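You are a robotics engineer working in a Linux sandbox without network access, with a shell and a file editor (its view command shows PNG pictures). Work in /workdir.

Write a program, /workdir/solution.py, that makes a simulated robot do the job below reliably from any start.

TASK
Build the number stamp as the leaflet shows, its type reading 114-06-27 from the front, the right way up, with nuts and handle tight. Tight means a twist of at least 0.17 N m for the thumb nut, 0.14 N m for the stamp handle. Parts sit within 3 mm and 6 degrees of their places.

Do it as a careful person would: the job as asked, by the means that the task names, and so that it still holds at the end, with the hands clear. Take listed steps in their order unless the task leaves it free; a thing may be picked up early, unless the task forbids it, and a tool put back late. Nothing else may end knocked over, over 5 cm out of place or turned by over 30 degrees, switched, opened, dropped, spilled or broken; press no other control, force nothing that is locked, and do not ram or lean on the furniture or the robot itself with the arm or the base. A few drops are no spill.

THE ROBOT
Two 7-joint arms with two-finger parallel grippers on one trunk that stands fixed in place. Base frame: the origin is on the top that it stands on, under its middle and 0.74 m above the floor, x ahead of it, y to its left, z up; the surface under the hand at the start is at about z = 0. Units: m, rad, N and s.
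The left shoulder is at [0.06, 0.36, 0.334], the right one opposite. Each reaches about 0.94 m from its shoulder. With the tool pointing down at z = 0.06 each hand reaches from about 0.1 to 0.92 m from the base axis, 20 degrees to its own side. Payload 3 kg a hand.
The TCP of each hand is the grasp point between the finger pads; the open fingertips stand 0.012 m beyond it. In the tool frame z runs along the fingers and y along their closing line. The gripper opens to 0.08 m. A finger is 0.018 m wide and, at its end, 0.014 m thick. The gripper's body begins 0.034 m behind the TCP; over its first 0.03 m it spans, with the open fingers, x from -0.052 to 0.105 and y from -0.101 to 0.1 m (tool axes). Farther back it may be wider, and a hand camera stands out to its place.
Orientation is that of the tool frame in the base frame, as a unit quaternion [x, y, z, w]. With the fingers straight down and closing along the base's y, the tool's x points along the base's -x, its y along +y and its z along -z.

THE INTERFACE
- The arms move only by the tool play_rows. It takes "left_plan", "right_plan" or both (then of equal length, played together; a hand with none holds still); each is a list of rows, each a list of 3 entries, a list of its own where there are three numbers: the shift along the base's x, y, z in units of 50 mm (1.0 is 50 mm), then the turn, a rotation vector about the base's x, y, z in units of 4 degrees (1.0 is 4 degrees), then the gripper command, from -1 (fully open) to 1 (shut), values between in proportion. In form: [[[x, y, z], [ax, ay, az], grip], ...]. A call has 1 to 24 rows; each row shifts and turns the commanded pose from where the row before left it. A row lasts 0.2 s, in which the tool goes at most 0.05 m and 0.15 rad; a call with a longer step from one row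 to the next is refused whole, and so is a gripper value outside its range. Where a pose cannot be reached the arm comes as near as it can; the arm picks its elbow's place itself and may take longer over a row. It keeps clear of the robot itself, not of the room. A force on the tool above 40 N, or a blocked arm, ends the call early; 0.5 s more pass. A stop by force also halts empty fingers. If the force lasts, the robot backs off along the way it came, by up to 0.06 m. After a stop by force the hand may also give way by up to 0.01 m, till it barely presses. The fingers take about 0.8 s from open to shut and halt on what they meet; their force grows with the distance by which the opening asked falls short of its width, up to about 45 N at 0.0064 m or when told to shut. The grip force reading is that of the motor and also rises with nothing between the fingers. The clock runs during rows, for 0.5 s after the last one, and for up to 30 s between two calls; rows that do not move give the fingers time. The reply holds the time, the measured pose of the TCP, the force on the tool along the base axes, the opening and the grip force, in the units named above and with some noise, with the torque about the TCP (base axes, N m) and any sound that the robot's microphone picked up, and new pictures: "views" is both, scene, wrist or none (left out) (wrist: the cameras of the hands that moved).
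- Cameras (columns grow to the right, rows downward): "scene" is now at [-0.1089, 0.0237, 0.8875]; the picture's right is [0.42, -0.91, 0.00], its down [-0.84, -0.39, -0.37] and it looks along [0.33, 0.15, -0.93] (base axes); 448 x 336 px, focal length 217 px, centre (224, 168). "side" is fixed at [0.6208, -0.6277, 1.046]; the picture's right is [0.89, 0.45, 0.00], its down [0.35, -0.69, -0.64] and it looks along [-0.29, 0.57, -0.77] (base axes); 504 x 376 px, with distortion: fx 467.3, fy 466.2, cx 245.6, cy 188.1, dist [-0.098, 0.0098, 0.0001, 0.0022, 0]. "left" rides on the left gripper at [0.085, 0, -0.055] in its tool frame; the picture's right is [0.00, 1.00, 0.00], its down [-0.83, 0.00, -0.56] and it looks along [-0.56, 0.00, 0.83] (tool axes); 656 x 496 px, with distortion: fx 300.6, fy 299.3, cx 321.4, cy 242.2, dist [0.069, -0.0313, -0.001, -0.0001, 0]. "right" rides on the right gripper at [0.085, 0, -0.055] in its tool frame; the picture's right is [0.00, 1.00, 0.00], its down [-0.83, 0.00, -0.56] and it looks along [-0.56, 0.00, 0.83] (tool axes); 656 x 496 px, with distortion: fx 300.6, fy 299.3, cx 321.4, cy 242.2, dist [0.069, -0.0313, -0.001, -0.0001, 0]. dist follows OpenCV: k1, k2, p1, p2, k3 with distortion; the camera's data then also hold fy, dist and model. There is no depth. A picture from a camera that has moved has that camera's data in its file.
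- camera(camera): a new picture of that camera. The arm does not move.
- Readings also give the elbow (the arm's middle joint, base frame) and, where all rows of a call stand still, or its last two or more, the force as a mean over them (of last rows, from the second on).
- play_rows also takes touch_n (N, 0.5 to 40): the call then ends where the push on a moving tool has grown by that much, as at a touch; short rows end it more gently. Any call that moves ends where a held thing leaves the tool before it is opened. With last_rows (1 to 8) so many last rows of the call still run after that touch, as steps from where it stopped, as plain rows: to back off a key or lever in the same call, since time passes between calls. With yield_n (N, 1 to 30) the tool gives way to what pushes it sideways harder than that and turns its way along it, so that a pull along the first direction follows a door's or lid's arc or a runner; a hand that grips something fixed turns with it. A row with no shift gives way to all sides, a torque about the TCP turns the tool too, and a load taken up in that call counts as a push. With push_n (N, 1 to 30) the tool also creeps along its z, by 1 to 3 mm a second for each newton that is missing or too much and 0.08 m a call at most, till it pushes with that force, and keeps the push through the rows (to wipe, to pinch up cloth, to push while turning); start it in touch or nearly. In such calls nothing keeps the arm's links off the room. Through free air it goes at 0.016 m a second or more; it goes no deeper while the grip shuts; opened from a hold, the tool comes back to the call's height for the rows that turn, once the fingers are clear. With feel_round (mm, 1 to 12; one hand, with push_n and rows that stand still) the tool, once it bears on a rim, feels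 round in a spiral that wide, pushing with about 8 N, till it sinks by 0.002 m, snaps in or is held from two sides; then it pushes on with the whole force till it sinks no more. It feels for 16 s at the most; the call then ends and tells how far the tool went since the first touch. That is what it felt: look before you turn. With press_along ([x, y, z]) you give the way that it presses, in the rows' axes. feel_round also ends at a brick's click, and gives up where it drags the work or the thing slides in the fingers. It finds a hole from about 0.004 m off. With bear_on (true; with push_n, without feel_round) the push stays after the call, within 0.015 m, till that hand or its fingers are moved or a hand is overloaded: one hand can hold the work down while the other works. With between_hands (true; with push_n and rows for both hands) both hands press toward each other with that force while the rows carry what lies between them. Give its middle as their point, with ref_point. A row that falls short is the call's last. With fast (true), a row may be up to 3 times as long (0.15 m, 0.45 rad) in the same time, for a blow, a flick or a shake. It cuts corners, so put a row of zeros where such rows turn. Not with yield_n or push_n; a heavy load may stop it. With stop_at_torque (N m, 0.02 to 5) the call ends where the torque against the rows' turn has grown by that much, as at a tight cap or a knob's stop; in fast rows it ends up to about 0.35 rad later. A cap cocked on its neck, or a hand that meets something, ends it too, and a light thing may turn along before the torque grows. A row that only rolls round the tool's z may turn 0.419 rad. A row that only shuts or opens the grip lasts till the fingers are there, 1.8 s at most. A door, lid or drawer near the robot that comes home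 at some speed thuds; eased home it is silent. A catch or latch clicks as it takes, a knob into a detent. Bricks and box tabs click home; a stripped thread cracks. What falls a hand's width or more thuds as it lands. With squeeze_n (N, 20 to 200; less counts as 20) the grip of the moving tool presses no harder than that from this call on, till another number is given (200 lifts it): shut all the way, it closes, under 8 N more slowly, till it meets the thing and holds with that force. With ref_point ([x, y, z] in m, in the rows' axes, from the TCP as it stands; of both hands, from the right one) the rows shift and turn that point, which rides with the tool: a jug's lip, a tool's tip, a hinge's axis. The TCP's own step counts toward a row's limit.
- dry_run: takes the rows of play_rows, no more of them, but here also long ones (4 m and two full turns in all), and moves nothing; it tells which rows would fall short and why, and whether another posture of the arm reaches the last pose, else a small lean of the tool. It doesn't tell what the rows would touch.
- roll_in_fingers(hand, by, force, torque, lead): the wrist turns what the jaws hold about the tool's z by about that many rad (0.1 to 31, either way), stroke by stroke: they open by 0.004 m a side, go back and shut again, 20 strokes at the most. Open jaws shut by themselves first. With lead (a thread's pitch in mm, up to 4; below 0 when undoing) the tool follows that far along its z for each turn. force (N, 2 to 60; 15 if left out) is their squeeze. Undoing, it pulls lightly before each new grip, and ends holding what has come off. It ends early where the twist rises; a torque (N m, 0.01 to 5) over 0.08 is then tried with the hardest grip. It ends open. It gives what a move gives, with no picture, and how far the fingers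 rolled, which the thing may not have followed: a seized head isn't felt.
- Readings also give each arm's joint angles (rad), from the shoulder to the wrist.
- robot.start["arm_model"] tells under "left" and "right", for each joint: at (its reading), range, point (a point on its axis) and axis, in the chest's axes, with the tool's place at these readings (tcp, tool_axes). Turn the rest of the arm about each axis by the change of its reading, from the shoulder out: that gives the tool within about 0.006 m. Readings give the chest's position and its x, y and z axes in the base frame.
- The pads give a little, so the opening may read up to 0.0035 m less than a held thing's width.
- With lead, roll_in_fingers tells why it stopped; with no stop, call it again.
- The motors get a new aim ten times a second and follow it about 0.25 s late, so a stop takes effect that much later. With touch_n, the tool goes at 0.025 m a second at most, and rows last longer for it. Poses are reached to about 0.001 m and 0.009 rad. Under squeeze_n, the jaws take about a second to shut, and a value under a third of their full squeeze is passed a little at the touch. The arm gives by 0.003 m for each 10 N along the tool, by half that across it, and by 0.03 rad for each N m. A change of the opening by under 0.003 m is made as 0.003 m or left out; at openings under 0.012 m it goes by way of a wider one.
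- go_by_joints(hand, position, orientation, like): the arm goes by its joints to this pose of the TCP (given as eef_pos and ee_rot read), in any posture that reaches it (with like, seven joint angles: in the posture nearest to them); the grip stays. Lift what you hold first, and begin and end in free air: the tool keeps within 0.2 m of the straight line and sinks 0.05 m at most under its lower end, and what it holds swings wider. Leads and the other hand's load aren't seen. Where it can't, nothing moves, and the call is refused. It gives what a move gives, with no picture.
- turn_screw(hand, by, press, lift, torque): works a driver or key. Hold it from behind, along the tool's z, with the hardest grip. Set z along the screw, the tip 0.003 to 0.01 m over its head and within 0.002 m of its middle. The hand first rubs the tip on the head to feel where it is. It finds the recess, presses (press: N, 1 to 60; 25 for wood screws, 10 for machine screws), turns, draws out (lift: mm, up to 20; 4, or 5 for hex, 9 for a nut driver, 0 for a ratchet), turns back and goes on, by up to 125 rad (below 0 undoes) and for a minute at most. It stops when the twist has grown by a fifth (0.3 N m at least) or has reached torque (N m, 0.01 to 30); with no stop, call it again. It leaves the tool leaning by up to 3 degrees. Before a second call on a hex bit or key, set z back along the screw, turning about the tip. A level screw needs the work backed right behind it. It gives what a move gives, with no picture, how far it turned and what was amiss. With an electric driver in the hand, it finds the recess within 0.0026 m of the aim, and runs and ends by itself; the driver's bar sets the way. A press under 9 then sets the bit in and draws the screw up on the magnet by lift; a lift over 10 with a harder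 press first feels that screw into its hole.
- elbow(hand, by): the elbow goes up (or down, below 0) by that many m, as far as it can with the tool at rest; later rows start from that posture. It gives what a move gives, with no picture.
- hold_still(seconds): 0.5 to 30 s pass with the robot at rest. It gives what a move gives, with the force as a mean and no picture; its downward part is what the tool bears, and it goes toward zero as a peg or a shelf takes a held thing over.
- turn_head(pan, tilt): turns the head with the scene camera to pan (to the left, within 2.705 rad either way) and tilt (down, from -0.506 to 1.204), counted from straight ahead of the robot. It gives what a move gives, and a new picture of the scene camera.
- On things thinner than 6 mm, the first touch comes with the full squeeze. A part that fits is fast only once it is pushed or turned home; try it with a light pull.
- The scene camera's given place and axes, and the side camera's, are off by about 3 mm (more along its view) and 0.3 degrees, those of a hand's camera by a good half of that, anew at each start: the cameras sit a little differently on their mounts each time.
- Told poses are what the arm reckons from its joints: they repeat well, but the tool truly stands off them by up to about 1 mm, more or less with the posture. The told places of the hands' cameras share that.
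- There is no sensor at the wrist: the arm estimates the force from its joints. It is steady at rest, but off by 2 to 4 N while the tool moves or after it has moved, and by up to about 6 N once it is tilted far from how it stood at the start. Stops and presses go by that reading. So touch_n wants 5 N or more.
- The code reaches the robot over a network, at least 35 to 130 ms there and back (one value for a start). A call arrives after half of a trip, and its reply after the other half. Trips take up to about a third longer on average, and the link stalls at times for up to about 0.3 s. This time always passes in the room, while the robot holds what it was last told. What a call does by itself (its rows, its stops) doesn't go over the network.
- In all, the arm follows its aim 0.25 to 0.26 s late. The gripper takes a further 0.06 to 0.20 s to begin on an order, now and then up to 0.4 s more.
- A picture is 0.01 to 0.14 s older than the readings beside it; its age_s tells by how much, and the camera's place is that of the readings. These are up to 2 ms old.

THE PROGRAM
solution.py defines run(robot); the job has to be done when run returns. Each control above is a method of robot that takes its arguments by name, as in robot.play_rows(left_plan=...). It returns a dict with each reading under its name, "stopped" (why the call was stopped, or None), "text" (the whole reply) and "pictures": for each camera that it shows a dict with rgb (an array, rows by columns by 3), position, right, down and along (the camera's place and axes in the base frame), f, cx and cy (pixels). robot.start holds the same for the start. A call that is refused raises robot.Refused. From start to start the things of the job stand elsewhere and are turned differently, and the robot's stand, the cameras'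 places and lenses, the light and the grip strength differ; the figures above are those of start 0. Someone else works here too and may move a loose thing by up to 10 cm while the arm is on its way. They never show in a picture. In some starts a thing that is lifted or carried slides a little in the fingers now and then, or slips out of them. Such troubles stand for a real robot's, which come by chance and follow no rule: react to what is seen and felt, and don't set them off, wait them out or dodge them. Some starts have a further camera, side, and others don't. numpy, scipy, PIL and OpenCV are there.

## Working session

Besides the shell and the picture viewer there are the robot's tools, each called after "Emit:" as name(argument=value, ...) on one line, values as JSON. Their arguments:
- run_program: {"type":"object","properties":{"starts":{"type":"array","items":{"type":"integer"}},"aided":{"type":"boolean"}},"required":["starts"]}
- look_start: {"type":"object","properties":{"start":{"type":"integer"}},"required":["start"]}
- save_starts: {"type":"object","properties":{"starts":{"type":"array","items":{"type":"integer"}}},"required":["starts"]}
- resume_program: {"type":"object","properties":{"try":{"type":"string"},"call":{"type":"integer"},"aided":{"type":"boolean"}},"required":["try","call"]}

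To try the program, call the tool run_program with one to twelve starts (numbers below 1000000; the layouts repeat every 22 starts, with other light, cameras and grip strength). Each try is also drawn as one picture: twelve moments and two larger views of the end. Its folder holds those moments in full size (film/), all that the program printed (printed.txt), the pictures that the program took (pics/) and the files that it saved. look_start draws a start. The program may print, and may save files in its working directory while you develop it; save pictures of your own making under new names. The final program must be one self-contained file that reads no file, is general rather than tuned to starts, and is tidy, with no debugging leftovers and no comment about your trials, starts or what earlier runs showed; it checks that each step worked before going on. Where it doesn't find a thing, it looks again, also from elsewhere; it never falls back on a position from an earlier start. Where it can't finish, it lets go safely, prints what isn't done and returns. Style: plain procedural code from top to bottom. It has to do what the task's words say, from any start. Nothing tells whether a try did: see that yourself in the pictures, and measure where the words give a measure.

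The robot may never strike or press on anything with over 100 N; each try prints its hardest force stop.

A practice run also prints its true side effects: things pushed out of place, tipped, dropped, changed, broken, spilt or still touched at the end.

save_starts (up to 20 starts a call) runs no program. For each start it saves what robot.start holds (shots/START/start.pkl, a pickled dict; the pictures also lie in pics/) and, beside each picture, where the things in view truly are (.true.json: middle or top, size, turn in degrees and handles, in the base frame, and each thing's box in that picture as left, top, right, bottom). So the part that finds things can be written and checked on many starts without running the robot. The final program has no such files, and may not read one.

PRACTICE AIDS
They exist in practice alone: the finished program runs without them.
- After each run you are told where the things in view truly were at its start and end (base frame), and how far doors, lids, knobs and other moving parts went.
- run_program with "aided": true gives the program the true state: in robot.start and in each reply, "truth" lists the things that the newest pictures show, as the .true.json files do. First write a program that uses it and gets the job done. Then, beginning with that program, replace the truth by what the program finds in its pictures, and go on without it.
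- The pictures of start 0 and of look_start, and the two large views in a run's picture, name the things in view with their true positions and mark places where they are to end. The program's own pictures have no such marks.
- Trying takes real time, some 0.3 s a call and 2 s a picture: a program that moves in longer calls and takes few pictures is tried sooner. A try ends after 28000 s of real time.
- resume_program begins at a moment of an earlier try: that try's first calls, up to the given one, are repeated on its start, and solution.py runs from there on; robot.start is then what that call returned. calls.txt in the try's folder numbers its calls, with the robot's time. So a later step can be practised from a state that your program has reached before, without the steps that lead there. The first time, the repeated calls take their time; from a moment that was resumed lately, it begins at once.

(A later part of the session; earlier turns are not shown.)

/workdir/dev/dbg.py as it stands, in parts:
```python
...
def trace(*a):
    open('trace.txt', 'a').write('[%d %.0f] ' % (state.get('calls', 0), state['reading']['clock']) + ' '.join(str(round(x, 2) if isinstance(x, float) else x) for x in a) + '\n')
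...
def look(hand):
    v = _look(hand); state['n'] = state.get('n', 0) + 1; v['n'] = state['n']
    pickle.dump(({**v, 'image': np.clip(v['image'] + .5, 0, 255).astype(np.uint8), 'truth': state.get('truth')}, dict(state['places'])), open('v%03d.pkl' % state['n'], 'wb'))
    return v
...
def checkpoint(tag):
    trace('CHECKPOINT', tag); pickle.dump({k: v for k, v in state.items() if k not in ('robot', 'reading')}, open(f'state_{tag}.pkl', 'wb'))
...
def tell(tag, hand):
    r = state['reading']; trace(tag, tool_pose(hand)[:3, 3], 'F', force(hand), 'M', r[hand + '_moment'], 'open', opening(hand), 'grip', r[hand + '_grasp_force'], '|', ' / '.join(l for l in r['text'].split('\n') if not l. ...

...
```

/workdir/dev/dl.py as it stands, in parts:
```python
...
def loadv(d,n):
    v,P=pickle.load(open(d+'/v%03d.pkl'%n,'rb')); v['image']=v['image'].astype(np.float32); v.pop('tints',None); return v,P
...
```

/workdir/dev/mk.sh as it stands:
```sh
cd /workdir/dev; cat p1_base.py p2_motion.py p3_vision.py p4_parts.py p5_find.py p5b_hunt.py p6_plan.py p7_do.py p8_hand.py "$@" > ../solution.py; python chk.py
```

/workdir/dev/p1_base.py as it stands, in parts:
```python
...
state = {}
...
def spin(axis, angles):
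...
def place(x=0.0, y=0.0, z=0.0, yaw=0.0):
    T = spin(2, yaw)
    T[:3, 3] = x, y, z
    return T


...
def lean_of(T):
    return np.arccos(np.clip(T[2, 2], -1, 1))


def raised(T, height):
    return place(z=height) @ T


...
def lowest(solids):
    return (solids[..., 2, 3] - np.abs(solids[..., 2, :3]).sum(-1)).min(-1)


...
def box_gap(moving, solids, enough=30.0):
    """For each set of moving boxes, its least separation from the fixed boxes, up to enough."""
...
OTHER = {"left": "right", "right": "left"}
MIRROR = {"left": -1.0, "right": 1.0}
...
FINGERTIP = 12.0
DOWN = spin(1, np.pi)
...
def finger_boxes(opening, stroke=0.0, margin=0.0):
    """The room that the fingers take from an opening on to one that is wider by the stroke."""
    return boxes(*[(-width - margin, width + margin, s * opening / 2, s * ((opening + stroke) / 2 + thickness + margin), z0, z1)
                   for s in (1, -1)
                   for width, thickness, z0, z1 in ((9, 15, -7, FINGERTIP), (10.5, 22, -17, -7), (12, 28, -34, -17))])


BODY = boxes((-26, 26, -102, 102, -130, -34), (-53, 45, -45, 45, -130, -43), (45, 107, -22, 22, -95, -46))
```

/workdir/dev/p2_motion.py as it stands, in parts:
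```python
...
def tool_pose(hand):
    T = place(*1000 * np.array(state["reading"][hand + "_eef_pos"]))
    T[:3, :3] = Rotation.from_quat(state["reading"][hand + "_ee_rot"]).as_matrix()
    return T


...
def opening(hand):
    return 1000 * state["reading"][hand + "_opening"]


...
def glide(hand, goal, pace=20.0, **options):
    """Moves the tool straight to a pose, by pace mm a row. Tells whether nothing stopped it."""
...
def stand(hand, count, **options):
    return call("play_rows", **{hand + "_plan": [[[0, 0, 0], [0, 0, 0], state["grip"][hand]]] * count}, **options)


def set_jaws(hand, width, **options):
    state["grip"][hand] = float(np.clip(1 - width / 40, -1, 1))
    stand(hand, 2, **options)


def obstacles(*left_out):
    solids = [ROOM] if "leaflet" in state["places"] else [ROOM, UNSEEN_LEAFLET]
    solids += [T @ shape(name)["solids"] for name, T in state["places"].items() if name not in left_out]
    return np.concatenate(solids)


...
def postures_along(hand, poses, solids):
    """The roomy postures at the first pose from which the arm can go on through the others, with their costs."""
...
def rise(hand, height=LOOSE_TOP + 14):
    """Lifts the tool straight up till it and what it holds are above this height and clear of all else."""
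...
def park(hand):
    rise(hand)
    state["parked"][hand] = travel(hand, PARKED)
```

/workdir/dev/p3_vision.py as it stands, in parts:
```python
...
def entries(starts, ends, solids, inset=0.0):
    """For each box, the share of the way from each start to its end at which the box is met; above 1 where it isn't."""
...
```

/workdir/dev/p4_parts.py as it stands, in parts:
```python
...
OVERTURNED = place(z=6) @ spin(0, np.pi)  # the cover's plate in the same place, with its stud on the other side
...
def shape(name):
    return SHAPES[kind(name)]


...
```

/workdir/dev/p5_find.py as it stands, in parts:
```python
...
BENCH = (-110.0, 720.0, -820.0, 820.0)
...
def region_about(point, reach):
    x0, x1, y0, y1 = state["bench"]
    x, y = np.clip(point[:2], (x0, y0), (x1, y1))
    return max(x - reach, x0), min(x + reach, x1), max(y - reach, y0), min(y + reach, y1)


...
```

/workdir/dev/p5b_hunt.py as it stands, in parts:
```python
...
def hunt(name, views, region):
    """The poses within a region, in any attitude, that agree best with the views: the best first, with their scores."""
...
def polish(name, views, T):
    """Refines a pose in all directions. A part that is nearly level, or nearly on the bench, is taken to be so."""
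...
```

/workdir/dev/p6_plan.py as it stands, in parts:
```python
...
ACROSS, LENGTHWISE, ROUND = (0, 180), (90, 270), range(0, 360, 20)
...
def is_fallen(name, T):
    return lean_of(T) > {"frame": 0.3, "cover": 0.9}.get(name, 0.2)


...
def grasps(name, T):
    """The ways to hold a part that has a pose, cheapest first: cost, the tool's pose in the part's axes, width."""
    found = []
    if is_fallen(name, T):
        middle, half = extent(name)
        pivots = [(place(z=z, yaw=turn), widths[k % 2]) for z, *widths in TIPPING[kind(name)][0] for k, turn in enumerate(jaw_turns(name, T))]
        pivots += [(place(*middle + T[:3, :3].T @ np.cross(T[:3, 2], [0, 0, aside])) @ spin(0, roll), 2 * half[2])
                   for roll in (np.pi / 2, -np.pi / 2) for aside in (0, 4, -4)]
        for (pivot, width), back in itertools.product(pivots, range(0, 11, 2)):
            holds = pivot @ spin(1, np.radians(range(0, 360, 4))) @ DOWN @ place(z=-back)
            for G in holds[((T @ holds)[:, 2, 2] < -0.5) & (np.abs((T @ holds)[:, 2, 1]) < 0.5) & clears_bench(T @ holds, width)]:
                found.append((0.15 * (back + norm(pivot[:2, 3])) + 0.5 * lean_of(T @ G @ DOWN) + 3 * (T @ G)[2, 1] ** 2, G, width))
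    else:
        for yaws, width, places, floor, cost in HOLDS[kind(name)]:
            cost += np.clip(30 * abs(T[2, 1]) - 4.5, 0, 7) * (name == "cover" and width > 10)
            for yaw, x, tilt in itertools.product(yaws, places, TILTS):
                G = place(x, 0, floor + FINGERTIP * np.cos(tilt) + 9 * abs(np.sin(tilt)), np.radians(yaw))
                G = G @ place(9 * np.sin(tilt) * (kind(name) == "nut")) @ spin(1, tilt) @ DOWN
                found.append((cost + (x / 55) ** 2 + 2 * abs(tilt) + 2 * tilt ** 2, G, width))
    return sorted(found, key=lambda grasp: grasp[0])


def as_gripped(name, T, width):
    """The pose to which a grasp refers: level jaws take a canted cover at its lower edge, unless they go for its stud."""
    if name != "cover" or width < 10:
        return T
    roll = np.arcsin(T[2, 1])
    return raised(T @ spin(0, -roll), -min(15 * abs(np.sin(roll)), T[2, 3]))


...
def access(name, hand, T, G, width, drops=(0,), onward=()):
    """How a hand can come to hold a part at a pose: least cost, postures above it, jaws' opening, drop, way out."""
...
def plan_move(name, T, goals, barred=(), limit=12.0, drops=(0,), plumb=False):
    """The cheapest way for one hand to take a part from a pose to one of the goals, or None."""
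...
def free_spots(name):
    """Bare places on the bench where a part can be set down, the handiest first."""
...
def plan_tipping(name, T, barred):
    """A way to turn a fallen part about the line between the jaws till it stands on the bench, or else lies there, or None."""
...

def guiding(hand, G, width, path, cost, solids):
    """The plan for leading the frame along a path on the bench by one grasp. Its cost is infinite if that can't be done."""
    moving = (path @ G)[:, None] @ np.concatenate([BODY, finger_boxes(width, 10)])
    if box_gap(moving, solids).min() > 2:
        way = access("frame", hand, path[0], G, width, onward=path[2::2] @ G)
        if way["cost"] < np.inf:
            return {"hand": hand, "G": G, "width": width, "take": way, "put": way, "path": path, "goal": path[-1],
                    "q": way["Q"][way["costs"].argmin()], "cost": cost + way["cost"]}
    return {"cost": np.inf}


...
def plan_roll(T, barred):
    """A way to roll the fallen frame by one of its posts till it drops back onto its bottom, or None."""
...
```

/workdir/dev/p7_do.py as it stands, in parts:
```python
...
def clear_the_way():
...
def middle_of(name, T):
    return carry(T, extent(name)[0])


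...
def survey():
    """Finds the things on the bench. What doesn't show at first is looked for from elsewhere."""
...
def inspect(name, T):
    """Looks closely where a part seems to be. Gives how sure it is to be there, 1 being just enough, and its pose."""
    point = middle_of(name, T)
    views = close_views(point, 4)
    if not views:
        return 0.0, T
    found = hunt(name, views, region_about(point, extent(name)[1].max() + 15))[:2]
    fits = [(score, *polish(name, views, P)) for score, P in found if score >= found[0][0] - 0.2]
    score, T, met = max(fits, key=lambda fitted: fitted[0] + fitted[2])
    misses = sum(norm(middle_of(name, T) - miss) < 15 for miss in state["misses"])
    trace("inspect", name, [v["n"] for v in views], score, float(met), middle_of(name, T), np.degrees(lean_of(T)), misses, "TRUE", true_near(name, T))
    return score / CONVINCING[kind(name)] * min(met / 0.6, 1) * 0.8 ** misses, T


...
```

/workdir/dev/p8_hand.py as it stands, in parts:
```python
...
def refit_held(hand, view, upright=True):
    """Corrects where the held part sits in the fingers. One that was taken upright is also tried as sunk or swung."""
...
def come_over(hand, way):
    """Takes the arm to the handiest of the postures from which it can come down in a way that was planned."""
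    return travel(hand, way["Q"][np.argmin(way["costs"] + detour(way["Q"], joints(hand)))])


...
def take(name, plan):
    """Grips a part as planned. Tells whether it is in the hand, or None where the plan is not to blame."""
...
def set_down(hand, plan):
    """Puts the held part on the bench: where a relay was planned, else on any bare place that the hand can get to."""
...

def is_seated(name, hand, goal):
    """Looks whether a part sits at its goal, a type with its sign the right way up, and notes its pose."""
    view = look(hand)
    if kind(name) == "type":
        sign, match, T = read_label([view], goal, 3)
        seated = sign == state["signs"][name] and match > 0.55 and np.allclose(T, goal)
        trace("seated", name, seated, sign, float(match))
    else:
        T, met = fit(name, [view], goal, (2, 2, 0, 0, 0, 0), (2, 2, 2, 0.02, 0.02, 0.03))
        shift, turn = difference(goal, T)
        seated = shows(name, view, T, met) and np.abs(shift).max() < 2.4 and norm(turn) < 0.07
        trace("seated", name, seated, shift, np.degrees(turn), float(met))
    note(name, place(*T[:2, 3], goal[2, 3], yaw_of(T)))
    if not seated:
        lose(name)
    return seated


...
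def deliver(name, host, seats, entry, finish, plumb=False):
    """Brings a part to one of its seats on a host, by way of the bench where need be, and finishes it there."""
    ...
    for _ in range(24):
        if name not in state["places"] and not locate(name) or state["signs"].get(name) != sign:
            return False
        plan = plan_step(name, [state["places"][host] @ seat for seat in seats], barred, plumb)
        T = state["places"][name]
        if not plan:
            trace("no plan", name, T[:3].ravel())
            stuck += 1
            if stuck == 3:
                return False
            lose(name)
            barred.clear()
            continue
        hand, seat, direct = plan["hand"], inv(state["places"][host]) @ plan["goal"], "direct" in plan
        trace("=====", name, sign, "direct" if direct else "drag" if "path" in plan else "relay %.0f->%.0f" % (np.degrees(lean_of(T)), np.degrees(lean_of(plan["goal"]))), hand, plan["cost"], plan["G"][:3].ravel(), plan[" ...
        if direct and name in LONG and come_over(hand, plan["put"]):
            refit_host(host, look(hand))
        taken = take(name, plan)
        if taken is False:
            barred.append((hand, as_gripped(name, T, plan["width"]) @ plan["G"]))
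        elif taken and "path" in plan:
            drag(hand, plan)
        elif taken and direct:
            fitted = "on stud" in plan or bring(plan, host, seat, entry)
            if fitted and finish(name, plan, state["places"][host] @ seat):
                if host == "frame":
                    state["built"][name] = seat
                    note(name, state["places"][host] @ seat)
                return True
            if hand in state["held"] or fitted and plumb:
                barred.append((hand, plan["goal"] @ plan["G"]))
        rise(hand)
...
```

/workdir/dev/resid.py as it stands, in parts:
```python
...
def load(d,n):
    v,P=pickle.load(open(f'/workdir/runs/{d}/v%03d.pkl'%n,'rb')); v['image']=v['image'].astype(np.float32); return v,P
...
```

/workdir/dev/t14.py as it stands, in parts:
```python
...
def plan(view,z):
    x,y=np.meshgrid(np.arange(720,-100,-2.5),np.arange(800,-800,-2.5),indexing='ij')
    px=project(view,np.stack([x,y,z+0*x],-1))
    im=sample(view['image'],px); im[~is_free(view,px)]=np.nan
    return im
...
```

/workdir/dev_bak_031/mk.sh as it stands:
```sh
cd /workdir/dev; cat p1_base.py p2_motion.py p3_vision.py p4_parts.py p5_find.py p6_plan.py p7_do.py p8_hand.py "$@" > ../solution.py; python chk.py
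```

```bash
cd /workdir/dev && cp bak1/p5b_hunt.py . && cat > t70.py <<'E'
from dl import *
d='/workdir/runs/045_start126'; ns=[106,107,108,109]
vs=[loadv(d,n)[0] for n in ns]; state['places']=loadv(d,ns[0])[1]; state['bench']=BENCH
sc,T=hunt('cover',vs,region_about([250,46],129))[0]
U,m=polish('cover',vs,T@OVERTURNED); print(U.round(3),m)
pickle.dump((U,state['places']),open('/tmp/flip.pkl','wb'))
F=U@OVERTURNED
for cost,G,w in grasps('cover',F):
    if w>10 and abs(G[2,2])>0.99:
        tool=as_gripped('cover',F,w)@G
        print(round(cost,2),G[:3,3].round(1),[ (round(float(box_gap(tool@finger_boxes(w,sp,mg),obstacles())),1)) for sp,mg in ((6,1),(4,0),(0,0))], round(float(lowest(tool@finger_boxes(w,6))),1))
E
python t70.py
```

```text
[[ -0.08   0.99   0.1  250.66]
 [  0.99   0.07   0.08  46.05]
 [  0.07   0.11  -0.99  15.42]
 [  0.     0.     0.     1.  ]] 0.7930886
0.0 [0. 0. 7.] [-11.7, -10.9, -8.9] 2.2
0.0 [0. 0. 7.] [-11.7, -10.9, -8.9] 2.2
0.2 [ 0.   0.  12.5] [-6.2, -6.1, -6.1] 7.7
0.2 [ 0.   0.  12.5] [-6.2, -6.1, -6.1] 7.7
0.21 [25.  0.  7.] [-9.8, -9.8, -9.8] 4.0
0.21 [-25.   0.   7.] [-10.8, -8.7, -6.7] 0.4
0.21 [25.  0.  7.] [-9.8, -9.8, -9.8] 4.0
0.21 [-25.   0.   7.] [-10.8, -8.7, -6.7] 0.4
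0.41 [25.   0.  12.5] [-4.4, -4.3, -4.3] 9.5
0.41 [-25.    0.   12.5] [-8.0, -7.9, -6.7] 5.9
0.41 [25.   0.  12.5] [-4.4, -4.3, -4.3] 9.5
0.41 [-25.    0.   12.5] [-8.0, -7.9, -6.7] 5.9
0.83 [50.  0.  7.] [-8.0, -7.9, -7.9] 5.9
0.83 [-50.   0.   7.] [-8.6, -6.5, -4.5] -1.5
0.83 [50.  0.  7.] [-8.0, -7.9, -7.9] 5.9
0.83 [-50.   0.   7.] [-8.6, -6.5, -4.5] -1.5
1.03 [50.   0.  12.5] [-5.8, -3.7, -2.5] 11.3
1.03 [-50.    0.   12.5] [-8.6, -6.5, -4.5] 4.0
1.03 [50.   0.  12.5] [-5.8, -3.7, -2.5] 11.3
1.03 [-50.    0.   12.5] [-8.6, -6.5, -4.5] 4.0
1.86 [75.  0.  7.] [-8.3, -8.3, -8.3] 7.7
1.86 [-75.   0.   7.] [-6.4, -4.3, -2.3] -3.3
1.86 [75.  0.  7.] [-8.3, -8.3, -8.3] 7.7
1.86 [-75.   0.   7.] [-6.4, -4.3, -2.3] -3.3
2.06 [75.   0.  12.5] [-8.0, -5.9, -3.9] 13.2
2.06 [-75.    0.   12.5] [-6.4, -4.3, -2.3] 2.2
2.06 [75.   0.  12.5] [-8.0, -5.9, -3.9] 13.2
2.06 [-75.    0.   12.5] [-6.4, -4.3, -2.3] 2.2
3.31 [100.   0.   7.] [-8.0, -6.5, -6.5] 9.5
3.31 [-100.    0.    7.] [-4.2, -2.1, -0.1] -5.1
3.31 [100.   0.   7.] [-8.0, -6.5, -6.5] 9.5
3.31 [-100.    0.    7.] [-4.2, -2.1, -0.1] -5.1
3.51 [100.    0.   12.5] [-8.0, -5.9, -3.9] 15.0
3.51 [-100.     0.    12.5] [-4.2, -2.1, -0.1] 0.4
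3.51 [100.    0.   12.5] [-8.0, -5.9, -3.9] 15.0
3.51 [-100.     0.    12.5] [-4.2, -2.1, -0.1] 0.4
```

```bash
cd /workdir/dev && cat > ed.py <<'E'
def sub(f,a,b):
    s=open('/workdir/dev/'+f).read(); assert s.count(a)==1,(f,a,s.count(a)); open('/workdir/dev/'+f,'w').write(s.replace(a,b))
E
python - <<'E'
from ed import sub
sub('p7_do.py','''    fits = [(score, *polish(name, views, P)) for score, P in found if score >= found[0][0] - 0.2]
''','''    found += [(score - 0.04, P @ OVERTURNED) for score, P in found if name == "cover" and P[2, 3] > 4]
    fits = [(score, *polish(name, views, P)) for score, P in found if score >= found[0][0] - 0.2]
''')
sub('p6_plan.py','''    found = []
    if is_fallen(name, T):
        middle''','''    if name == "cover" and is_fallen(name, T):
        return [(cost, OVERTURNED @ G, width) for cost, G, width in grasps(name, T @ OVERTURNED) if width > 10] if T[2, 2] < -0.7 else []
    found = []
    if is_fallen(name, T):
        middle''')
sub('p6_plan.py','''    if name == "cover" and is_fallen(name, T):
        return [(cost, OVERTURNED @ G, width) for cost, G, width in grasps(name, T @ OVERTURNED) if width > 10] if T[2, 2] < -0.7 else []
''','''    if name == "cover" and is_fallen(name, T):
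        upright = grasps(name, T @ OVERTURNED) if T[2, 2] < -0.7 else []
        return [(cost, OVERTURNED @ G, width) for cost, G, width in upright if width > 10]
''')
sub('p6_plan.py','''    roll = np.arcsin(T[2, 1])
''','''    roll = np.arctan(T[2, 1] / T[2, 2])
''')
sub('p6_plan.py','''def guiding(hand''','''def plan_meeting(giver):
    """How the hands can face each other with the cover between them: the taker's grasp, their poses and postures; or None."""
    taker, held_at = OTHER[giver], inv(state["held"][giver][1])
    best, limit = None, np.inf
    for roll, yaw, aside in itertools.product(np.radians(range(0, 360, 30)), (0, np.pi), (40, -40)):
        T = place(380, 0, 400) @ spin(0, -MIRROR[giver] * np.pi / 2) @ spin(2, roll)
        G = place(held_at[0, 3] + aside, 0, 7, yaw) @ DOWN
        if box_gap(G @ finger_boxes(30, 20), held_at @ np.concatenate([BODY, finger_boxes(30, 20)])) > 8:
            tools = {giver: T @ held_at, taker: T @ G}
            ways = {hand: postures_along(hand, [tool @ place(z=-back) for back in (70, 0)], obstacles()) for hand, tool in tools.items()}
            cost = abs(G[0, 3]) / 50 + sum(costs.min(initial=np.inf) for _, costs in ways.values())
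            if cost < limit:
                best, limit = (G, tools, {hand: {"Q": Q, "costs": costs} for hand, (Q, costs) in ways.items()}), cost
    return best


def guiding(hand''')
sub('p8_hand.py','''def is_seated(name''','''def hand_over(giver, plan):
    """Passes the overturned cover to the other hand, which lays it on the bench the right way up."""
    taker = OTHER[giver]
    rise(giver)
    if giver in state["held"]:
        refit_held(giver, look(giver), False)
    meeting = giver in state["held"] and plan_meeting(giver)
    if not meeting:
        return
    G, tools, ways = meeting
    set_jaws(taker, 50)
    for hand in (giver, taker):
        arrived = come_over(hand, ways[hand])
        state["parked"][hand] = None
        if not arrived:
            break
    if arrived and glide(giver, tools[giver], 15) and glide(taker, tools[taker], 8, touch_n=10):
        set_jaws(taker, 0)
        stand(taker, 3)
        tell("taker", taker)
        if giver in state["held"] and abs(opening(taker) - plan["width"]) < 3.5:
            state["held"][taker] = state["held"].pop(giver)[0], inv(G)
    empty = giver if taker in state["held"] else taker
    set_jaws(empty, 50)
    glide(empty, tool_pose(empty) @ place(z=-120 * arrived), 15)
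    park(empty)
    if taker in state["held"]:
        set_down(taker, {**plan, "G": G, "start": np.eye(4), "goal": plan["goal"] @ OVERTURNED})


def shove(name):
    """Presses shut fingers onto a part that can't be gripped where it lies, and slides it toward the open."""
    T, solids = state["places"][name], obstacles(name)
    shifts = np.array([[spin(2, way) @ place(gone) @ spin(2, -way) for gone in (0, 10, 25, 40, 55)] for way in np.radians(ROUND)])
    path = shifts[box_gap((shifts @ T)[:, :, None] @ shape(name)["screens"], solids).sum(1).argmax()]
    middle = middle_of(name, T)
    top = middle + [0, 0, 50 - 50 * entries(middle[None] + [0, 0, 50], middle * [1, 1, 0], T @ shape(name)["screens"]).min()]
    for hand, yaw in itertools.product(sorted(OTHER, key=lambda h: top[1] * MIRROR[h]), np.radians(range(0, 360, 30))):
        tool = place(*top, yaw) @ DOWN @ place(z=-FINGERTIP)
        Q, costs = postures_along(hand, [raised(tool, 70), tool, path[-1] @ tool], solids)
        if len(Q) and box_gap((path @ tool)[:, None] @ np.concatenate([BODY, finger_boxes(0)]), solids).min() > 0.5:
            set_jaws(hand, 0)
            if come_over(hand, {"Q": Q, "costs": costs}):
                glide(hand, raised(tool, 10), 10, touch_n=6)
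                if not glide(hand, raised(tool, -6), 2, touch_n=6):
                    glide(hand, path[-1] @ tool_pose(hand), 4, push_n=7)
                    tell("shoved", hand)
                rise(hand)
                return


def is_seated(name''')
E
cat > t71.py <<'E'
from dl import *
U,P=pickle.load(open('/tmp/flip.pkl','rb')); state['places']=P; state['bench']=BENCH
for giver in OTHER:
  for cost,G,w in grasps('cover',U)[:60:9]:
    state['held']={giver:('cover',inv(G))}; t=time.time(); m=plan_meeting(giver)
    print(giver,G[:3,3].round(),round(np.degrees(lean_of(G))),m and (m[0][:3,3].round(),{h:(w['costs'].min().round(2),w['Q'][w['costs'].argmin()].round(1)) for h,w in m[2].items()}, m[1][giver][:3,0].round(1)),round(time.time()-t,1))
E
python t71.py
```

```text
left [ 0. -0. -1.] 0 (array([40.,  0.,  7.]), {'left': (np.float64(0.44), array([ 0.3, -0.5, -0. ,  2.8,  1.8,  1.3, -1.3])), 'right': (np.float64(0.23), array([ 0.4, -0.4, -0.2,  2.7,  1.7,  1.3, -1.2]))}, array([-0.9, -0. , -0.5])) 1.3
left [-25.  -0.  -6.] 0 (array([15.,  0.,  7.]), {'left': (np.float64(0.39), array([ 0.3, -0.4, -0. ,  2.8,  1.8,  1.4, -2.4])), 'right': (np.float64(0.39), array([ 0.4, -0.5, -0.1,  2.8,  1.7,  1.3, -2.3]))}, array([-0., -0., -1.])) 1.2
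left [ 0. -0. -8.] 10 (array([-40.,   0.,   7.]), {'left': (np.float64(0.32), array([ 0.5, -0.3, -0.3,  2.7,  1.6,  1.5, -0.3])), 'right': (np.float64(0.29), array([ 0.6, -0.3, -0.3,  2.7,  1.7,  1.3, -0.3]))}, array([-0.9,  0.2,  0.5])) 1.2
left [-25.  -0.  -2.] 10 (array([15.,  0.,  7.]), {'left': (np.float64(0.44), array([ 0.1, -0.4,  0.1,  2.8,  1.8,  1.6, -2.9])), 'right': (np.float64(0.36), array([ 0.5, -0.4, -0.2,  2.8,  1.7,  1.3, -2.9]))}, array([ 0.5, -0.2, -0.9])) 1.2
left [50. -0. -1.] 0 (array([10.,  0.,  7.]), {'left': (np.float64(0.24), array([ 0.4, -0.3, -0.1,  2.6,  1.7,  1.3, -0.8])), 'right': (np.float64(0.39), array([ 0.6, -0.5, -0.3,  2.8,  1.7,  1.2, -0.8]))}, array([-1., -0.,  0.])) 1.2
left [-50.  -0.  -6.] 0 (array([-10.,   0.,   7.]), {'left': (np.float64(0.32), array([ 0.2, -0.3,  0.1,  2.7,  1.8,  1.4, -3. ])), 'right': (np.float64(0.35), array([ 0.3, -0.5,  0. ,  2.8,  1.8,  1.4,  0.3]))}, array([ 0.5, -0. , -0.9])) 1.1
left [-25.  -0.  -3.] 20 (array([15.,  0.,  7.]), {'left': (np.float64(0.22), array([ 0.6, -0.6, -0.1,  2.7,  1.4,  0.9, -2. ])), 'right': (np.float64(0.39), array([ 0.4, -0.5, -0.1,  2.8,  1.7,  1.3, -2.3]))}, array([-0. ,  0.3, -0.9])) 1.1
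right [ 0. -0. -1.] 0 (array([40.,  0.,  7.]), {'right': (np.float64(0.44), array([ 0.3, -0.5, -0. ,  2.8,  1.8,  1.3, -1.3])), 'left': (np.float64(0.23), array([ 0.4, -0.4, -0.2,  2.7,  1.7,  1.3, -1.2]))}, array([-0.9,  0. , -0.5])) 1.2
right [-25.  -0.  -6.] 0 (array([15.,  0.,  7.]), {'right': (np.float64(0.39), array([ 0.3, -0.4, -0. ,  2.8,  1.8,  1.4, -2.4])), 'left': (np.float64(0.39), array([ 0.4, -0.5, -0.1,  2.8,  1.7,  1.3, -2.3]))}, array([ 0.,  0., -1.])) 1.2
right [ 0. -0. -8.] 10 (array([-40.,   0.,   7.]), {'right': (np.float64(0.32), array([ 0.5, -0.3, -0.3,  2.7,  1.6,  1.5, -0.3])), 'left': (np.float64(0.29), array([ 0.6, -0.3, -0.3,  2.7,  1.7,  1.3, -0.3]))}, array([-0.9, -0.2,  0.5])) 1.2
right [-25.  -0.  -2.] 10 (array([15.,  0.,  7.]), {'right': (np.float64(0.44), array([ 0.1, -0.4,  0.1,  2.8,  1.8,  1.6, -2.9])), 'left': (np.float64(0.36), array([ 0.5, -0.4, -0.2,  2.8,  1.7,  1.3, -2.9]))}, array([ 0.5,  0.2, -0.9])) 1.1
right [50. -0. -1.] 0 (array([10.,  0.,  7.]), {'right': (np.float64(0.24), array([ 0.4, -0.3, -0.1,  2.6,  1.7,  1.3, -0.8])), 'left': (np.float64(0.39), array([ 0.6, -0.5, -0.3,  2.8,  1.7,  1.2, -0.8]))}, array([-1.,  0., -0.])) 1.1
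right [-50.  -0.  -6.] 0 (array([-10.,   0.,   7.]), {'right': (np.float64(0.32), array([ 0.2, -0.3,  0.1,  2.7,  1.8,  1.4, -3. ])), 'left': (np.float64(0.35), array([ 0.3, -0.5,  0. ,  2.8,  1.8,  1.4,  0.3]))}, array([ 0.5,  0. , -0.9])) 1.1
right [-25.  -0.  -3.] 20 (array([15.,  0.,  7.]), {'right': (np.float64(0.22), array([ 0.6, -0.6, -0.1,  2.7,  1.4,  0.9, -2. ])), 'left': (np.float64(0.39), array([ 0.4, -0.5, -0.1,  2.8,  1.7,  1.3, -2.3]))}, array([ 0. , -0.3, -0.9])) 1.1
```

```bash
cd /workdir/dev && python - <<'E'
from ed import sub
sub('p6_plan.py','place(held_at[0, 3] + aside, 0, 7, yaw)','place(held_at[0, 3] + aside, 0, 10, yaw)')
sub('p8_hand.py','''    glide(empty, tool_pose(empty) @ place(z=-120 * arrived), 15)
    park(empty)
    if taker in state["held"]:
        set_down(taker, {**plan, "G": G, "start": np.eye(4), "goal": plan["goal"] @ OVERTURNED})
''','''    glide(empty, tool_pose(empty) @ place(z=-120 * arrived), 15)
    state["parked"] = dict.fromkeys(OTHER, False)
    if taker in state["held"]:
        set_down(taker, {**plan, "G": G, "start": np.eye(4), "goal": raised(plan["goal"] @ OVERTURNED, -9)})
''')
sub('p8_hand.py','''    if is_fallen(name, T):
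        return plan_roll(T, barred) if name == "frame" else None if name == "cover" else plan_tipping(name, T, barred)
''','''    if is_fallen(name, T) and name == "cover":
        return plan_move(name, T, [raised(spot @ OVERTURNED, 9) for spot in free_spots(name)], barred)
    if is_fallen(name, T):
        return plan_roll(T, barred) if name == "frame" else plan_tipping(name, T, barred)
''')
sub('p8_hand.py','''            if stuck == 3:
                return False
''','''            if stuck == 5:
                return False
            if stuck > 1 and name in state["taken"] and middle_of(name, T)[2] < 30:
                shove(name)
''')
sub('p8_hand.py','''        elif taken and direct:
''','''        elif taken and name == "cover" and is_fallen(name, T):
            hand_over(hand, plan)
        elif taken and direct:
''')
E
sh mk.sh p9_job.py dbg.py; cat s.sh t.sh
```

```text
for r in "$@"; do W=${W:-110} sh /workdir/dev/t.sh $r | grep -v -e "===== .*direct" -e CHECKPOINT -e contact -e "twist at" -e "seated.*True" -e "relay 0->0" -e "screwed.* True [-0-9]"; done
sh /workdir/dev/tr.sh $1 | grep -v -e '] hunt' -e '] down' -e '] err' -e 'at grasp' -e 'seated type.*True' | sed -E 's/\[(-?[0-9.]+ ){11}-?[0-9.]+\]//; s/array//g; s/TRUE None//' | cut -c1-${W:-150}
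```

Emit:
run_program(starts=[126])

```text
start 126: the program ran to its end; ended at 838 s after 674 calls; force stops 0; side effects: none; picture: runs/046_start126/film.png
truly, at the start (base frame, m): stamp frame middle [0.035, -0.154, 0.023], turned 171.0 degrees; number type middle [0.294, 0.246, 0.023], turned -70.0 degrees; number type middle [0.362, 0.221, 0.023], turned -70.0 degrees; number type middle [0.272, 0.14, 0.023], turned -70.0 degrees; dash type middle [0.331, 0.308, 0.023], turned -70.0 degrees; number type middle [0.225, 0.27, 0.023], turned -70.0 degrees; number type middle [0.325, 0.159, 0.023], turned -70.0 degrees; dash type middle [0.257, 0.183, 0.023], turned -70.0 degrees; number type middle [0.346, 0.265, 0.023], turned -70.0 degrees; number type middle [0.278, 0.289, 0.023], turned -70.0 degrees; stamp cover middle [0.344, -0.023, 0.008], turned -85.0 degrees; thumb nut middle [0.271, -0.118, 0.008], turned -105.0 degrees; thumb nut middle [0.309, -0.236, 0.008], turned -77.0 degrees; stamp handle middle [0.281, -0.382, 0.018], turned 1.0 degrees; stamp leaflet middle [0.534, 0.027, 0.133], turned -92.0 degrees; spare type middle [0.378, 0.178, 0.023], turned -70.0 degrees
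truly, at the end (base frame, m): stamp frame middle [0.188, 0.05, 0.04], turned -90.0 degrees; number type middle [0.194, 0.122, 0.033], turned -90.0 degrees; number type middle [0.194, 0.104, 0.033], turned -90.0 degrees; number type middle [0.195, 0.086, 0.033], turned -90.0 degrees; dash type middle [0.195, 0.014, 0.033], turned -90.0 degrees; number type middle [0.195, 0.05, 0.033], turned -90.0 degrees; number type middle [0.195, 0.032, 0.033], turned -90.0 degrees; dash type middle [0.195, 0.068, 0.033], turned -90.0 degrees; number type middle [0.195, -0.004, 0.033], turned -90.0 degrees; number type middle [0.196, -0.022, 0.033], turned -90.0 degrees; stamp cover middle [0.196, 0.05, 0.058], turned -90.0 degrees; thumb nut middle [0.195, 0.15, 0.064], turned 88.0 degrees; thumb nut middle [0.196, -0.05, 0.064], turned 35.0 degrees; stamp handle middle [0.196, 0.05, 0.078], turned -7.0 degrees
The stamp is built and reads 114-06-27.
```

```bash
cd /workdir/dev && W=200 sh s.sh 046_start126
```

```text
/workdir/runs/046_start126
[178 202] no route right [1.26 0.25 0. 2.57 -0. 0.32 -0.3] [-2.54 -0.84 -2.34 1.77 -0.77 0.88 -0.16]
[294 327] slid? 0.45 0.87 [0.07 -0.17 2.37] 0.26
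[665 833] RESULT None
```

```bash
cd /workdir/dev && cat mk.sh && cat > x14.py <<'E'

def build():
    global set_down
    clear_the_way(); survey()
    deliver("frame", "jig", [place(z=17)], 7, leave)
    rng = np.random.default_rng(int(abs(state["places"]["jig"][1, 3]) * 10))
    real = set_down
    def lay(hand, plan):
        gap = rng.uniform(2, 10); J = state["places"]["jig"]
        for side, along, flip in itertools.product((1, -1), (rng.uniform(-20, 20), 0), (0, np.pi)):
            goal = J @ place(along, side * (34 + 15 + gap), 27, flip)
            way = access("cover", hand, goal, plan["G"], 30, (0, 8))
            if way["cost"] < np.inf and come_over(hand, way):
                glide(hand, raised(goal, way["drop"]) @ plan["G"], 8); state["held"].pop(hand); state["missing"]["cover"] = goal
                set_jaws(hand, 46); rise(hand); trace("LAID", goal[:3, 3]); return
        trace("could not lay"); real(hand, plan)
    plan = plan_move("cover", state["places"]["cover"], free_spots("cover"))
    take("cover", plan); hand = plan["hand"]
    state["held"][hand] = "cover", state["held"][hand][1] @ OVERTURNED
    set_down = lay
    hand_over(hand, plan)
    set_down = real
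    checkpoint("laid")
    if not deliver("cover", "frame", [place(z=34), place(z=34, yaw=np.pi)], 13, leave):
        return "cover"
E
sh mk.sh p9_job.py dbg.py x14.py
```

```text
cd /workdir/dev; cat p1_base.py p2_motion.py p3_vision.py p4_parts.py p5_find.py p5b_hunt.py p6_plan.py p7_do.py p8_hand.py "$@" > ../solution.py; python chk.py
```

Emit:
run_program(starts=[127,130])

```text
start 127: the program ran to its end; ended at 431 s after 249 calls; force stops 0; side effects: none; picture: runs/047_start127/film.png
truly, at the start (base frame, m): stamp frame middle [0.378, -0.035, 0.023], turned 116.0 degrees; number type middle [0.257, 0.336, 0.023], turned -97.0 degrees; number type middle [0.307, 0.284, 0.023], turned -97.0 degrees; number type middle [0.19, 0.252, 0.023], turned -97.0 degrees; dash type middle [0.318, 0.375, 0.023], turned -97.0 degrees; number type middle [0.207, 0.389, 0.023], turned -97.0 degrees; number type middle [0.246, 0.245, 0.023], turned -97.0 degrees; dash type middle [0.196, 0.297, 0.023], turned -97.0 degrees; number type middle [0.312, 0.329, 0.023], turned -97.0 degrees; number type middle [0.262, 0.382, 0.023], turned -97.0 degrees; stamp cover middle [0.183, -0.179, 0.015], turned -99.0 degrees; thumb nut middle [0.431, -0.19, 0.008], turned -76.0 degrees; thumb nut middle [0.402, -0.241, 0.008], turned -108.0 degrees; stamp handle middle [0.411, -0.322, 0.018], turned -147.0 degrees; stamp leaflet middle [0.594, 0.058, 0.133], turned -87.0 degrees; spare type middle [0.301, 0.238, 0.023], turned -97.0 degrees
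truly, at the end (base frame, m): stamp frame middle [0.237, 0.0, 0.04], turned -90.0 degrees; number type middle [0.257, 0.336, 0.023], turned -97.0 degrees; number type middle [0.307, 0.284, 0.023], turned -97.0 degrees; number type middle [0.19, 0.252, 0.023], turned -97.0 degrees; dash type middle [0.318, 0.375, 0.023], turned -97.0 degrees; number type middle [0.207, 0.389, 0.023], turned -97.0 degrees; number type middle [0.246, 0.245, 0.023], turned -97.0 degrees; dash type middle [0.196, 0.297, 0.023], turned -97.0 degrees; number type middle [0.312, 0.329, 0.023], turned -97.0 degrees; number type middle [0.262, 0.382, 0.023], turned -97.0 degrees; stamp cover middle [0.244, 0.0, 0.059], turned 90.0 degrees; thumb nut middle [0.431, -0.19, 0.008], turned -76.0 degrees; thumb nut middle [0.402, -0.241, 0.008], turned -108.0 degrees; stamp handle middle [0.411, -0.322, 0.018], turned -147.0 degrees
The stamp is built and reads 114-06-27.

start 130: the program ran to its end; ended at 431 s after 243 calls; force stops 0; side effects: none; picture: runs/047_start130/film.png
truly, at the start (base frame, m): stamp frame middle [0.133, -0.09, 0.023], turned -111.0 degrees; number type middle [0.338, 0.383, 0.023], turned -57.0 degrees; number type middle [0.409, 0.375, 0.023], turned -57.0 degrees; number type middle [0.34, 0.276, 0.023], turned -57.0 degrees; dash type middle [0.36, 0.452, 0.023], turned -57.0 degrees; number type middle [0.266, 0.392, 0.023], turned -57.0 degrees; number type middle [0.387, 0.306, 0.023], turned -57.0 degrees; dash type middle [0.315, 0.314, 0.023], turned -57.0 degrees; number type middle [0.385, 0.414, 0.023], turned -57.0 degrees; number type middle [0.313, 0.422, 0.023], turned -57.0 degrees; stamp cover middle [0.46,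 -0.259, 0.008], turned 105.0 degrees; thumb nut middle [0.292, 0.07, 0.008], turned -46.0 degrees; thumb nut middle [0.294, -0.003, 0.008], turned 130.0 degrees; stamp handle middle [0.369, -0.133, 0.018], turned -91.0 degrees; stamp leaflet middle [0.588, 0.142, 0.133], turned -92.0 degrees; spare type middle [0.362, 0.345, 0.023], turned -57.0 degrees
truly, at the end (base frame, m): stamp frame middle [0.238, 0.099, 0.04], turned -90.0 degrees; number type middle [0.338, 0.383, 0.023], turned -57.0 degrees; number type middle [0.409, 0.375, 0.023], turned -57.0 degrees; number type middle [0.34, 0.276, 0.023], turned -57.0 degrees; dash type middle [0.36, 0.452, 0.023], turned -57.0 degrees; number type middle [0.266, 0.392, 0.023], turned -57.0 degrees; number type middle [0.387, 0.306, 0.023], turned -57.0 degrees; dash type middle [0.315, 0.314, 0.023], turned -57.0 degrees; number type middle [0.385, 0.414, 0.023], turned -57.0 degrees; number type middle [0.313, 0.422, 0.023], turned -57.0 degrees; stamp cover middle [0.245, 0.099, 0.059], turned 90.0 degrees; thumb nut middle [0.292, 0.07, 0.008], turned -46.0 degrees; thumb nut middle [0.294, -0.003, 0.008], turned 130.0 degrees; stamp handle middle [0.369, -0.133, 0.018], turned -91.0 degrees
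The stamp is built and reads 114-06-27.
```

```bash
cd /workdir/dev && for r in 127 130; do sed -n '/CHECKPOINT\|seated frame/,$p' ../runs/047_start$r/trace.txt | grep -v -e 'hunt cover' -e '] err' -e '] down'| sed -E 's/\[(-?[0-9.]+ +){11}-?[0-9.]+ *\]//; s/array//g' | cut -c1-170; echo; done
```

```text
[82 104] seated frame True [-0.7  -0.48  0.06] [-0.11  0.19  0.1 ] 0.94
[91 112] at grasp [-0.69  0.32 -0.12] [0.   0.11 0.09]
[103 133] taker [414.1 -10.  420. ] F [-0.3  1.7  1. ] M [-0.06, -0.16, 0.09] open 29.3 grip 33.8 | right joints allow a turn about the tool's z of: [3.316, -2.269]
[111 150] LAID [298.79 -20.48  27.  ]
[111 150] CHECKPOINT laid
[127 183] inspect cover [32, 33, 34, 35] 1.44 0.76 [300.46 -19.26   6.73] 146.96 0 TRUE None
[127 183] no plan cover [ -0.03  -0.84   0.54 296.37  -1.     0.02  -0.02 -19.12   0.    -0.55  -0.84  13.02]
[141 224] inspect cover [39, 40, 41, 42] 1.52 0.73 [300.38 -19.27   6.66] 146.88 0 TRUE None
[141 224] no plan cover [  0.03   0.84   0.55 296.28   1.    -0.03  -0.02 -19.14  -0.     0.55  -0.84  12.94]
[145 242] STOP play_rows stopped in row 7 (right hand): the force on the tool changed by as much as was asked; the commanded pose now lies on the row's line, as far along
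[146 247] shoved [355.3 -19.   16.3] F [0.7 0.2 1.8] M [0.05, 0.19, -0.02] open 0.0 grip 26.1 | right joints allow a turn about the tool's z of: [2.094, -5.411]
[162 279] inspect cover [46, 47, 48, 49] 1.42 0.72 [310.09 -19.53   6.58] 146.97 0 TRUE None
[162 279] no plan cover [  0.03   0.84  -0.54 314.18   1.    -0.02   0.01 -19.64  -0.    -0.55  -0.84  12.87]
[166 298] STOP play_rows stopped in row 7 (right hand): the force on the tool changed by as much as was asked; the commanded pose now lies on the row's line, as far along
[167 303] shoved [364.1 -18.   27.7] F [-1.9  0.9  4. ] M [0.06, -0.03, 0.09] open 0.0 grip 25.7 | right joints allow a turn about the tool's z of: [2.094, -5.236]
[183 335] inspect cover [53, 54, 55, 56] 1.67 0.75 [363.45 -18.5    7.9 ] 180.0 0 TRUE None
[183 335] ===== cover None relay 180->180 left 0.72 [ 1. -0. -0.  0.  0.  1.  0. -0.  0. -0.  1. -1.] 46 46 [363.45 -18.5   15.4 ]
[193 358] at grasp [-0.23 -0.2   1.  ] [ 0.08 -0.41  0.14]
[205 379] taker [414.9 -10.1 420.1] F [2.1 0.5 0.2] M [-0.03, -0.22, 0.2] open 29.3 grip 34.0 | right joints allow a turn about the tool's z of: [3.316, -2.269]
[213 391] STOP play_rows stopped in row 9 (right hand): the force on the tool changed by as much as was asked; the commanded pose now lies on the row's line, as far along
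[215 396] ===== cover None direct left 0.51  46 46 [360.29  -0.18   0.  ]
[228 412] at grasp [-0.27  0.12  0.  ] [-0.41  0.07 -0.31]
[241 421] STOP play_rows stopped in row 6 (left hand): the force on the tool changed by as much as was asked; the commanded pose now lies on the row's line, as far along 
[244 425] seated cover True [-0.08  1.19  0.22] [-0.2  -0.13  0.04] 0.82
[244 425] RESULT None
[245 426] refused left [ 1.04 -0.16  0.06  2.7   0.02  0.6  -0.49] [ 0.  -0.9  0.   1.9  0.   1.7 -0.3] [245.  -1. 184.] [310. 360. 722.]

[64 82] seated frame True [ 0.01 -0.66  0.15] [ 0.   -0.23  0.02] 0.95
[67 86] refused left [ 1.23 -0.12 -0.39  2.79 -0.09  0.46 -0.66] [ 0.  -0.9  0.   1.9  0.   1.7 -0.3] [306.  73. 142.] [310. 360. 722.]
[76 96] STOP play_rows stopped in row 2 (right hand): the force on the tool changed by as much as was asked; the commanded pose now lies on the row's line, as far along a
[76 98] at grasp [ 0.62 -0.45 -0.2 ] [ 0.16  0.02 -0.04]
[82 104] refused right [ 0.3   0.15 -0.05  2.68  0.03  0.31  1.53] [ 0.12 -0.5   0.16  2.78  1.79  1.43 -1.78] [ 461. -260.   88.] [380. -76. 401.]
[89 121] taker [400.8   9.3 435.1] F [-0.6 -0.6 -0.6] M [0.06, -0.11, 0.12] open 29.3 grip 40.1 | left joints allow a turn about the tool's z of: [1.92, -3.84]
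[96 135] LAID [300.48  86.97  27.  ]
[96 135] CHECKPOINT laid
[111 169] inspect cover [30, 31, 32, 33] 1.28 0.72 [317.43  90.38   6.74] 146.27 0 TRUE None
[111 169] no plan cover [  0.1   -0.83  -0.55 321.57  -0.99  -0.08  -0.06  90.81   0.     0.56  -0.83  12.97]
[125 212] inspect cover [37, 38, 39, 40] 1.25 0.72 [317.53  90.66   6.66] 146.36 0 TRUE None
[125 212] no plan cover [ -0.1    0.83  -0.55 321.66   0.99   0.09  -0.06  91.09  -0.    -0.55  -0.83  12.9 ]
[129 231] STOP play_rows stopped in row 8 (left hand): the force on the tool changed by as much as was asked; the commanded pose now lies on the row's line, as far along 
[130 237] shoved [372.4  90.6  27.2] F [-0.6  0.   7.7] M [-0.01, -0.05, -0.11] open 0.0 grip 30.1 | left joints allow a turn about the tool's z of: [5.236, -2.269]
[146 271] inspect cover [44, 45, 46, 47] 1.51 0.76 [371.14  89.44   7.86] 180.0 0 TRUE None
[146 271] ===== cover None relay 180->180 right 0.64  46 46 [371.14  89.44  15.36]
[156 293] at grasp [ 0.34  0.06 -0.16] [-0.16 -0.01  0.09]
[168 314] taker [400.1  10.4 435.1] F [ 1.2 -0.4 -0.9] M [0.31, -0.08, -0.05] open 29.3 grip 40.3 | left joints allow a turn about the tool's z of: [1.92, -3.84]
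[173 324] slid? 0.65 0.79 [0.99 0.12 0.12] 1.17
[176 327] STOP play_rows stopped in row 9 (left hand): the force on the tool changed by as much as was asked; the commanded pose now lies on the row's line, as far along 
[178 332] ===== cover None direct right 0.68  46 46 [ 460.38 -239.39    0.  ]
[190 348] STOP play_rows stopped in row 2 (right hand): the force on the tool changed by as much as was asked; the commanded pose now lies on the row's line, as far along
[190 350] at grasp [ 0.05 -0.8   5.6 ] [ 0.08 -0.41 -0.21]
[191 351] ===== cover None direct right 0.55 [ 1.  -0.  -0.   0.  -0.  -1.   0.   0.  -0.   0.  -1.  12.5] 46 46 [ 460.95 -240.2     0.  ]
[196 358] not sighted cover 0.12 57
[211 390] inspect cover [61, 62, 63, 64] 1.33 0.76 [ 511.14 -284.68    7.  ] 0.0 0 TRUE None
[211 390] ===== cover None direct right 0.62  46 46 [ 511.14 -284.68   -0.5 ]
[222 409] at grasp [-0.41 -0.32 -0.3 ] [ 0.16 -0.   -0.05]
[236 422] STOP play_rows stopped in row 7 (right hand): the force on the tool changed by as much as was asked; the commanded pose now lies on the row's line, as far along
[239 426] seated cover True [-0.43 -0.54  0.45] [-0.19 -0.75 -0.16] 0.84
[239 426] RESULT None
```

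```bash
cd /workdir/dev && python - <<'E'
from ed import sub
sub('p8_hand.py','if stuck == 5:','if stuck == 6:')
sub('p8_hand.py','''        tell("taker", taker)
''','')
E
sh mk.sh p9_job.py dbg.py
```

```text
(no output)
```

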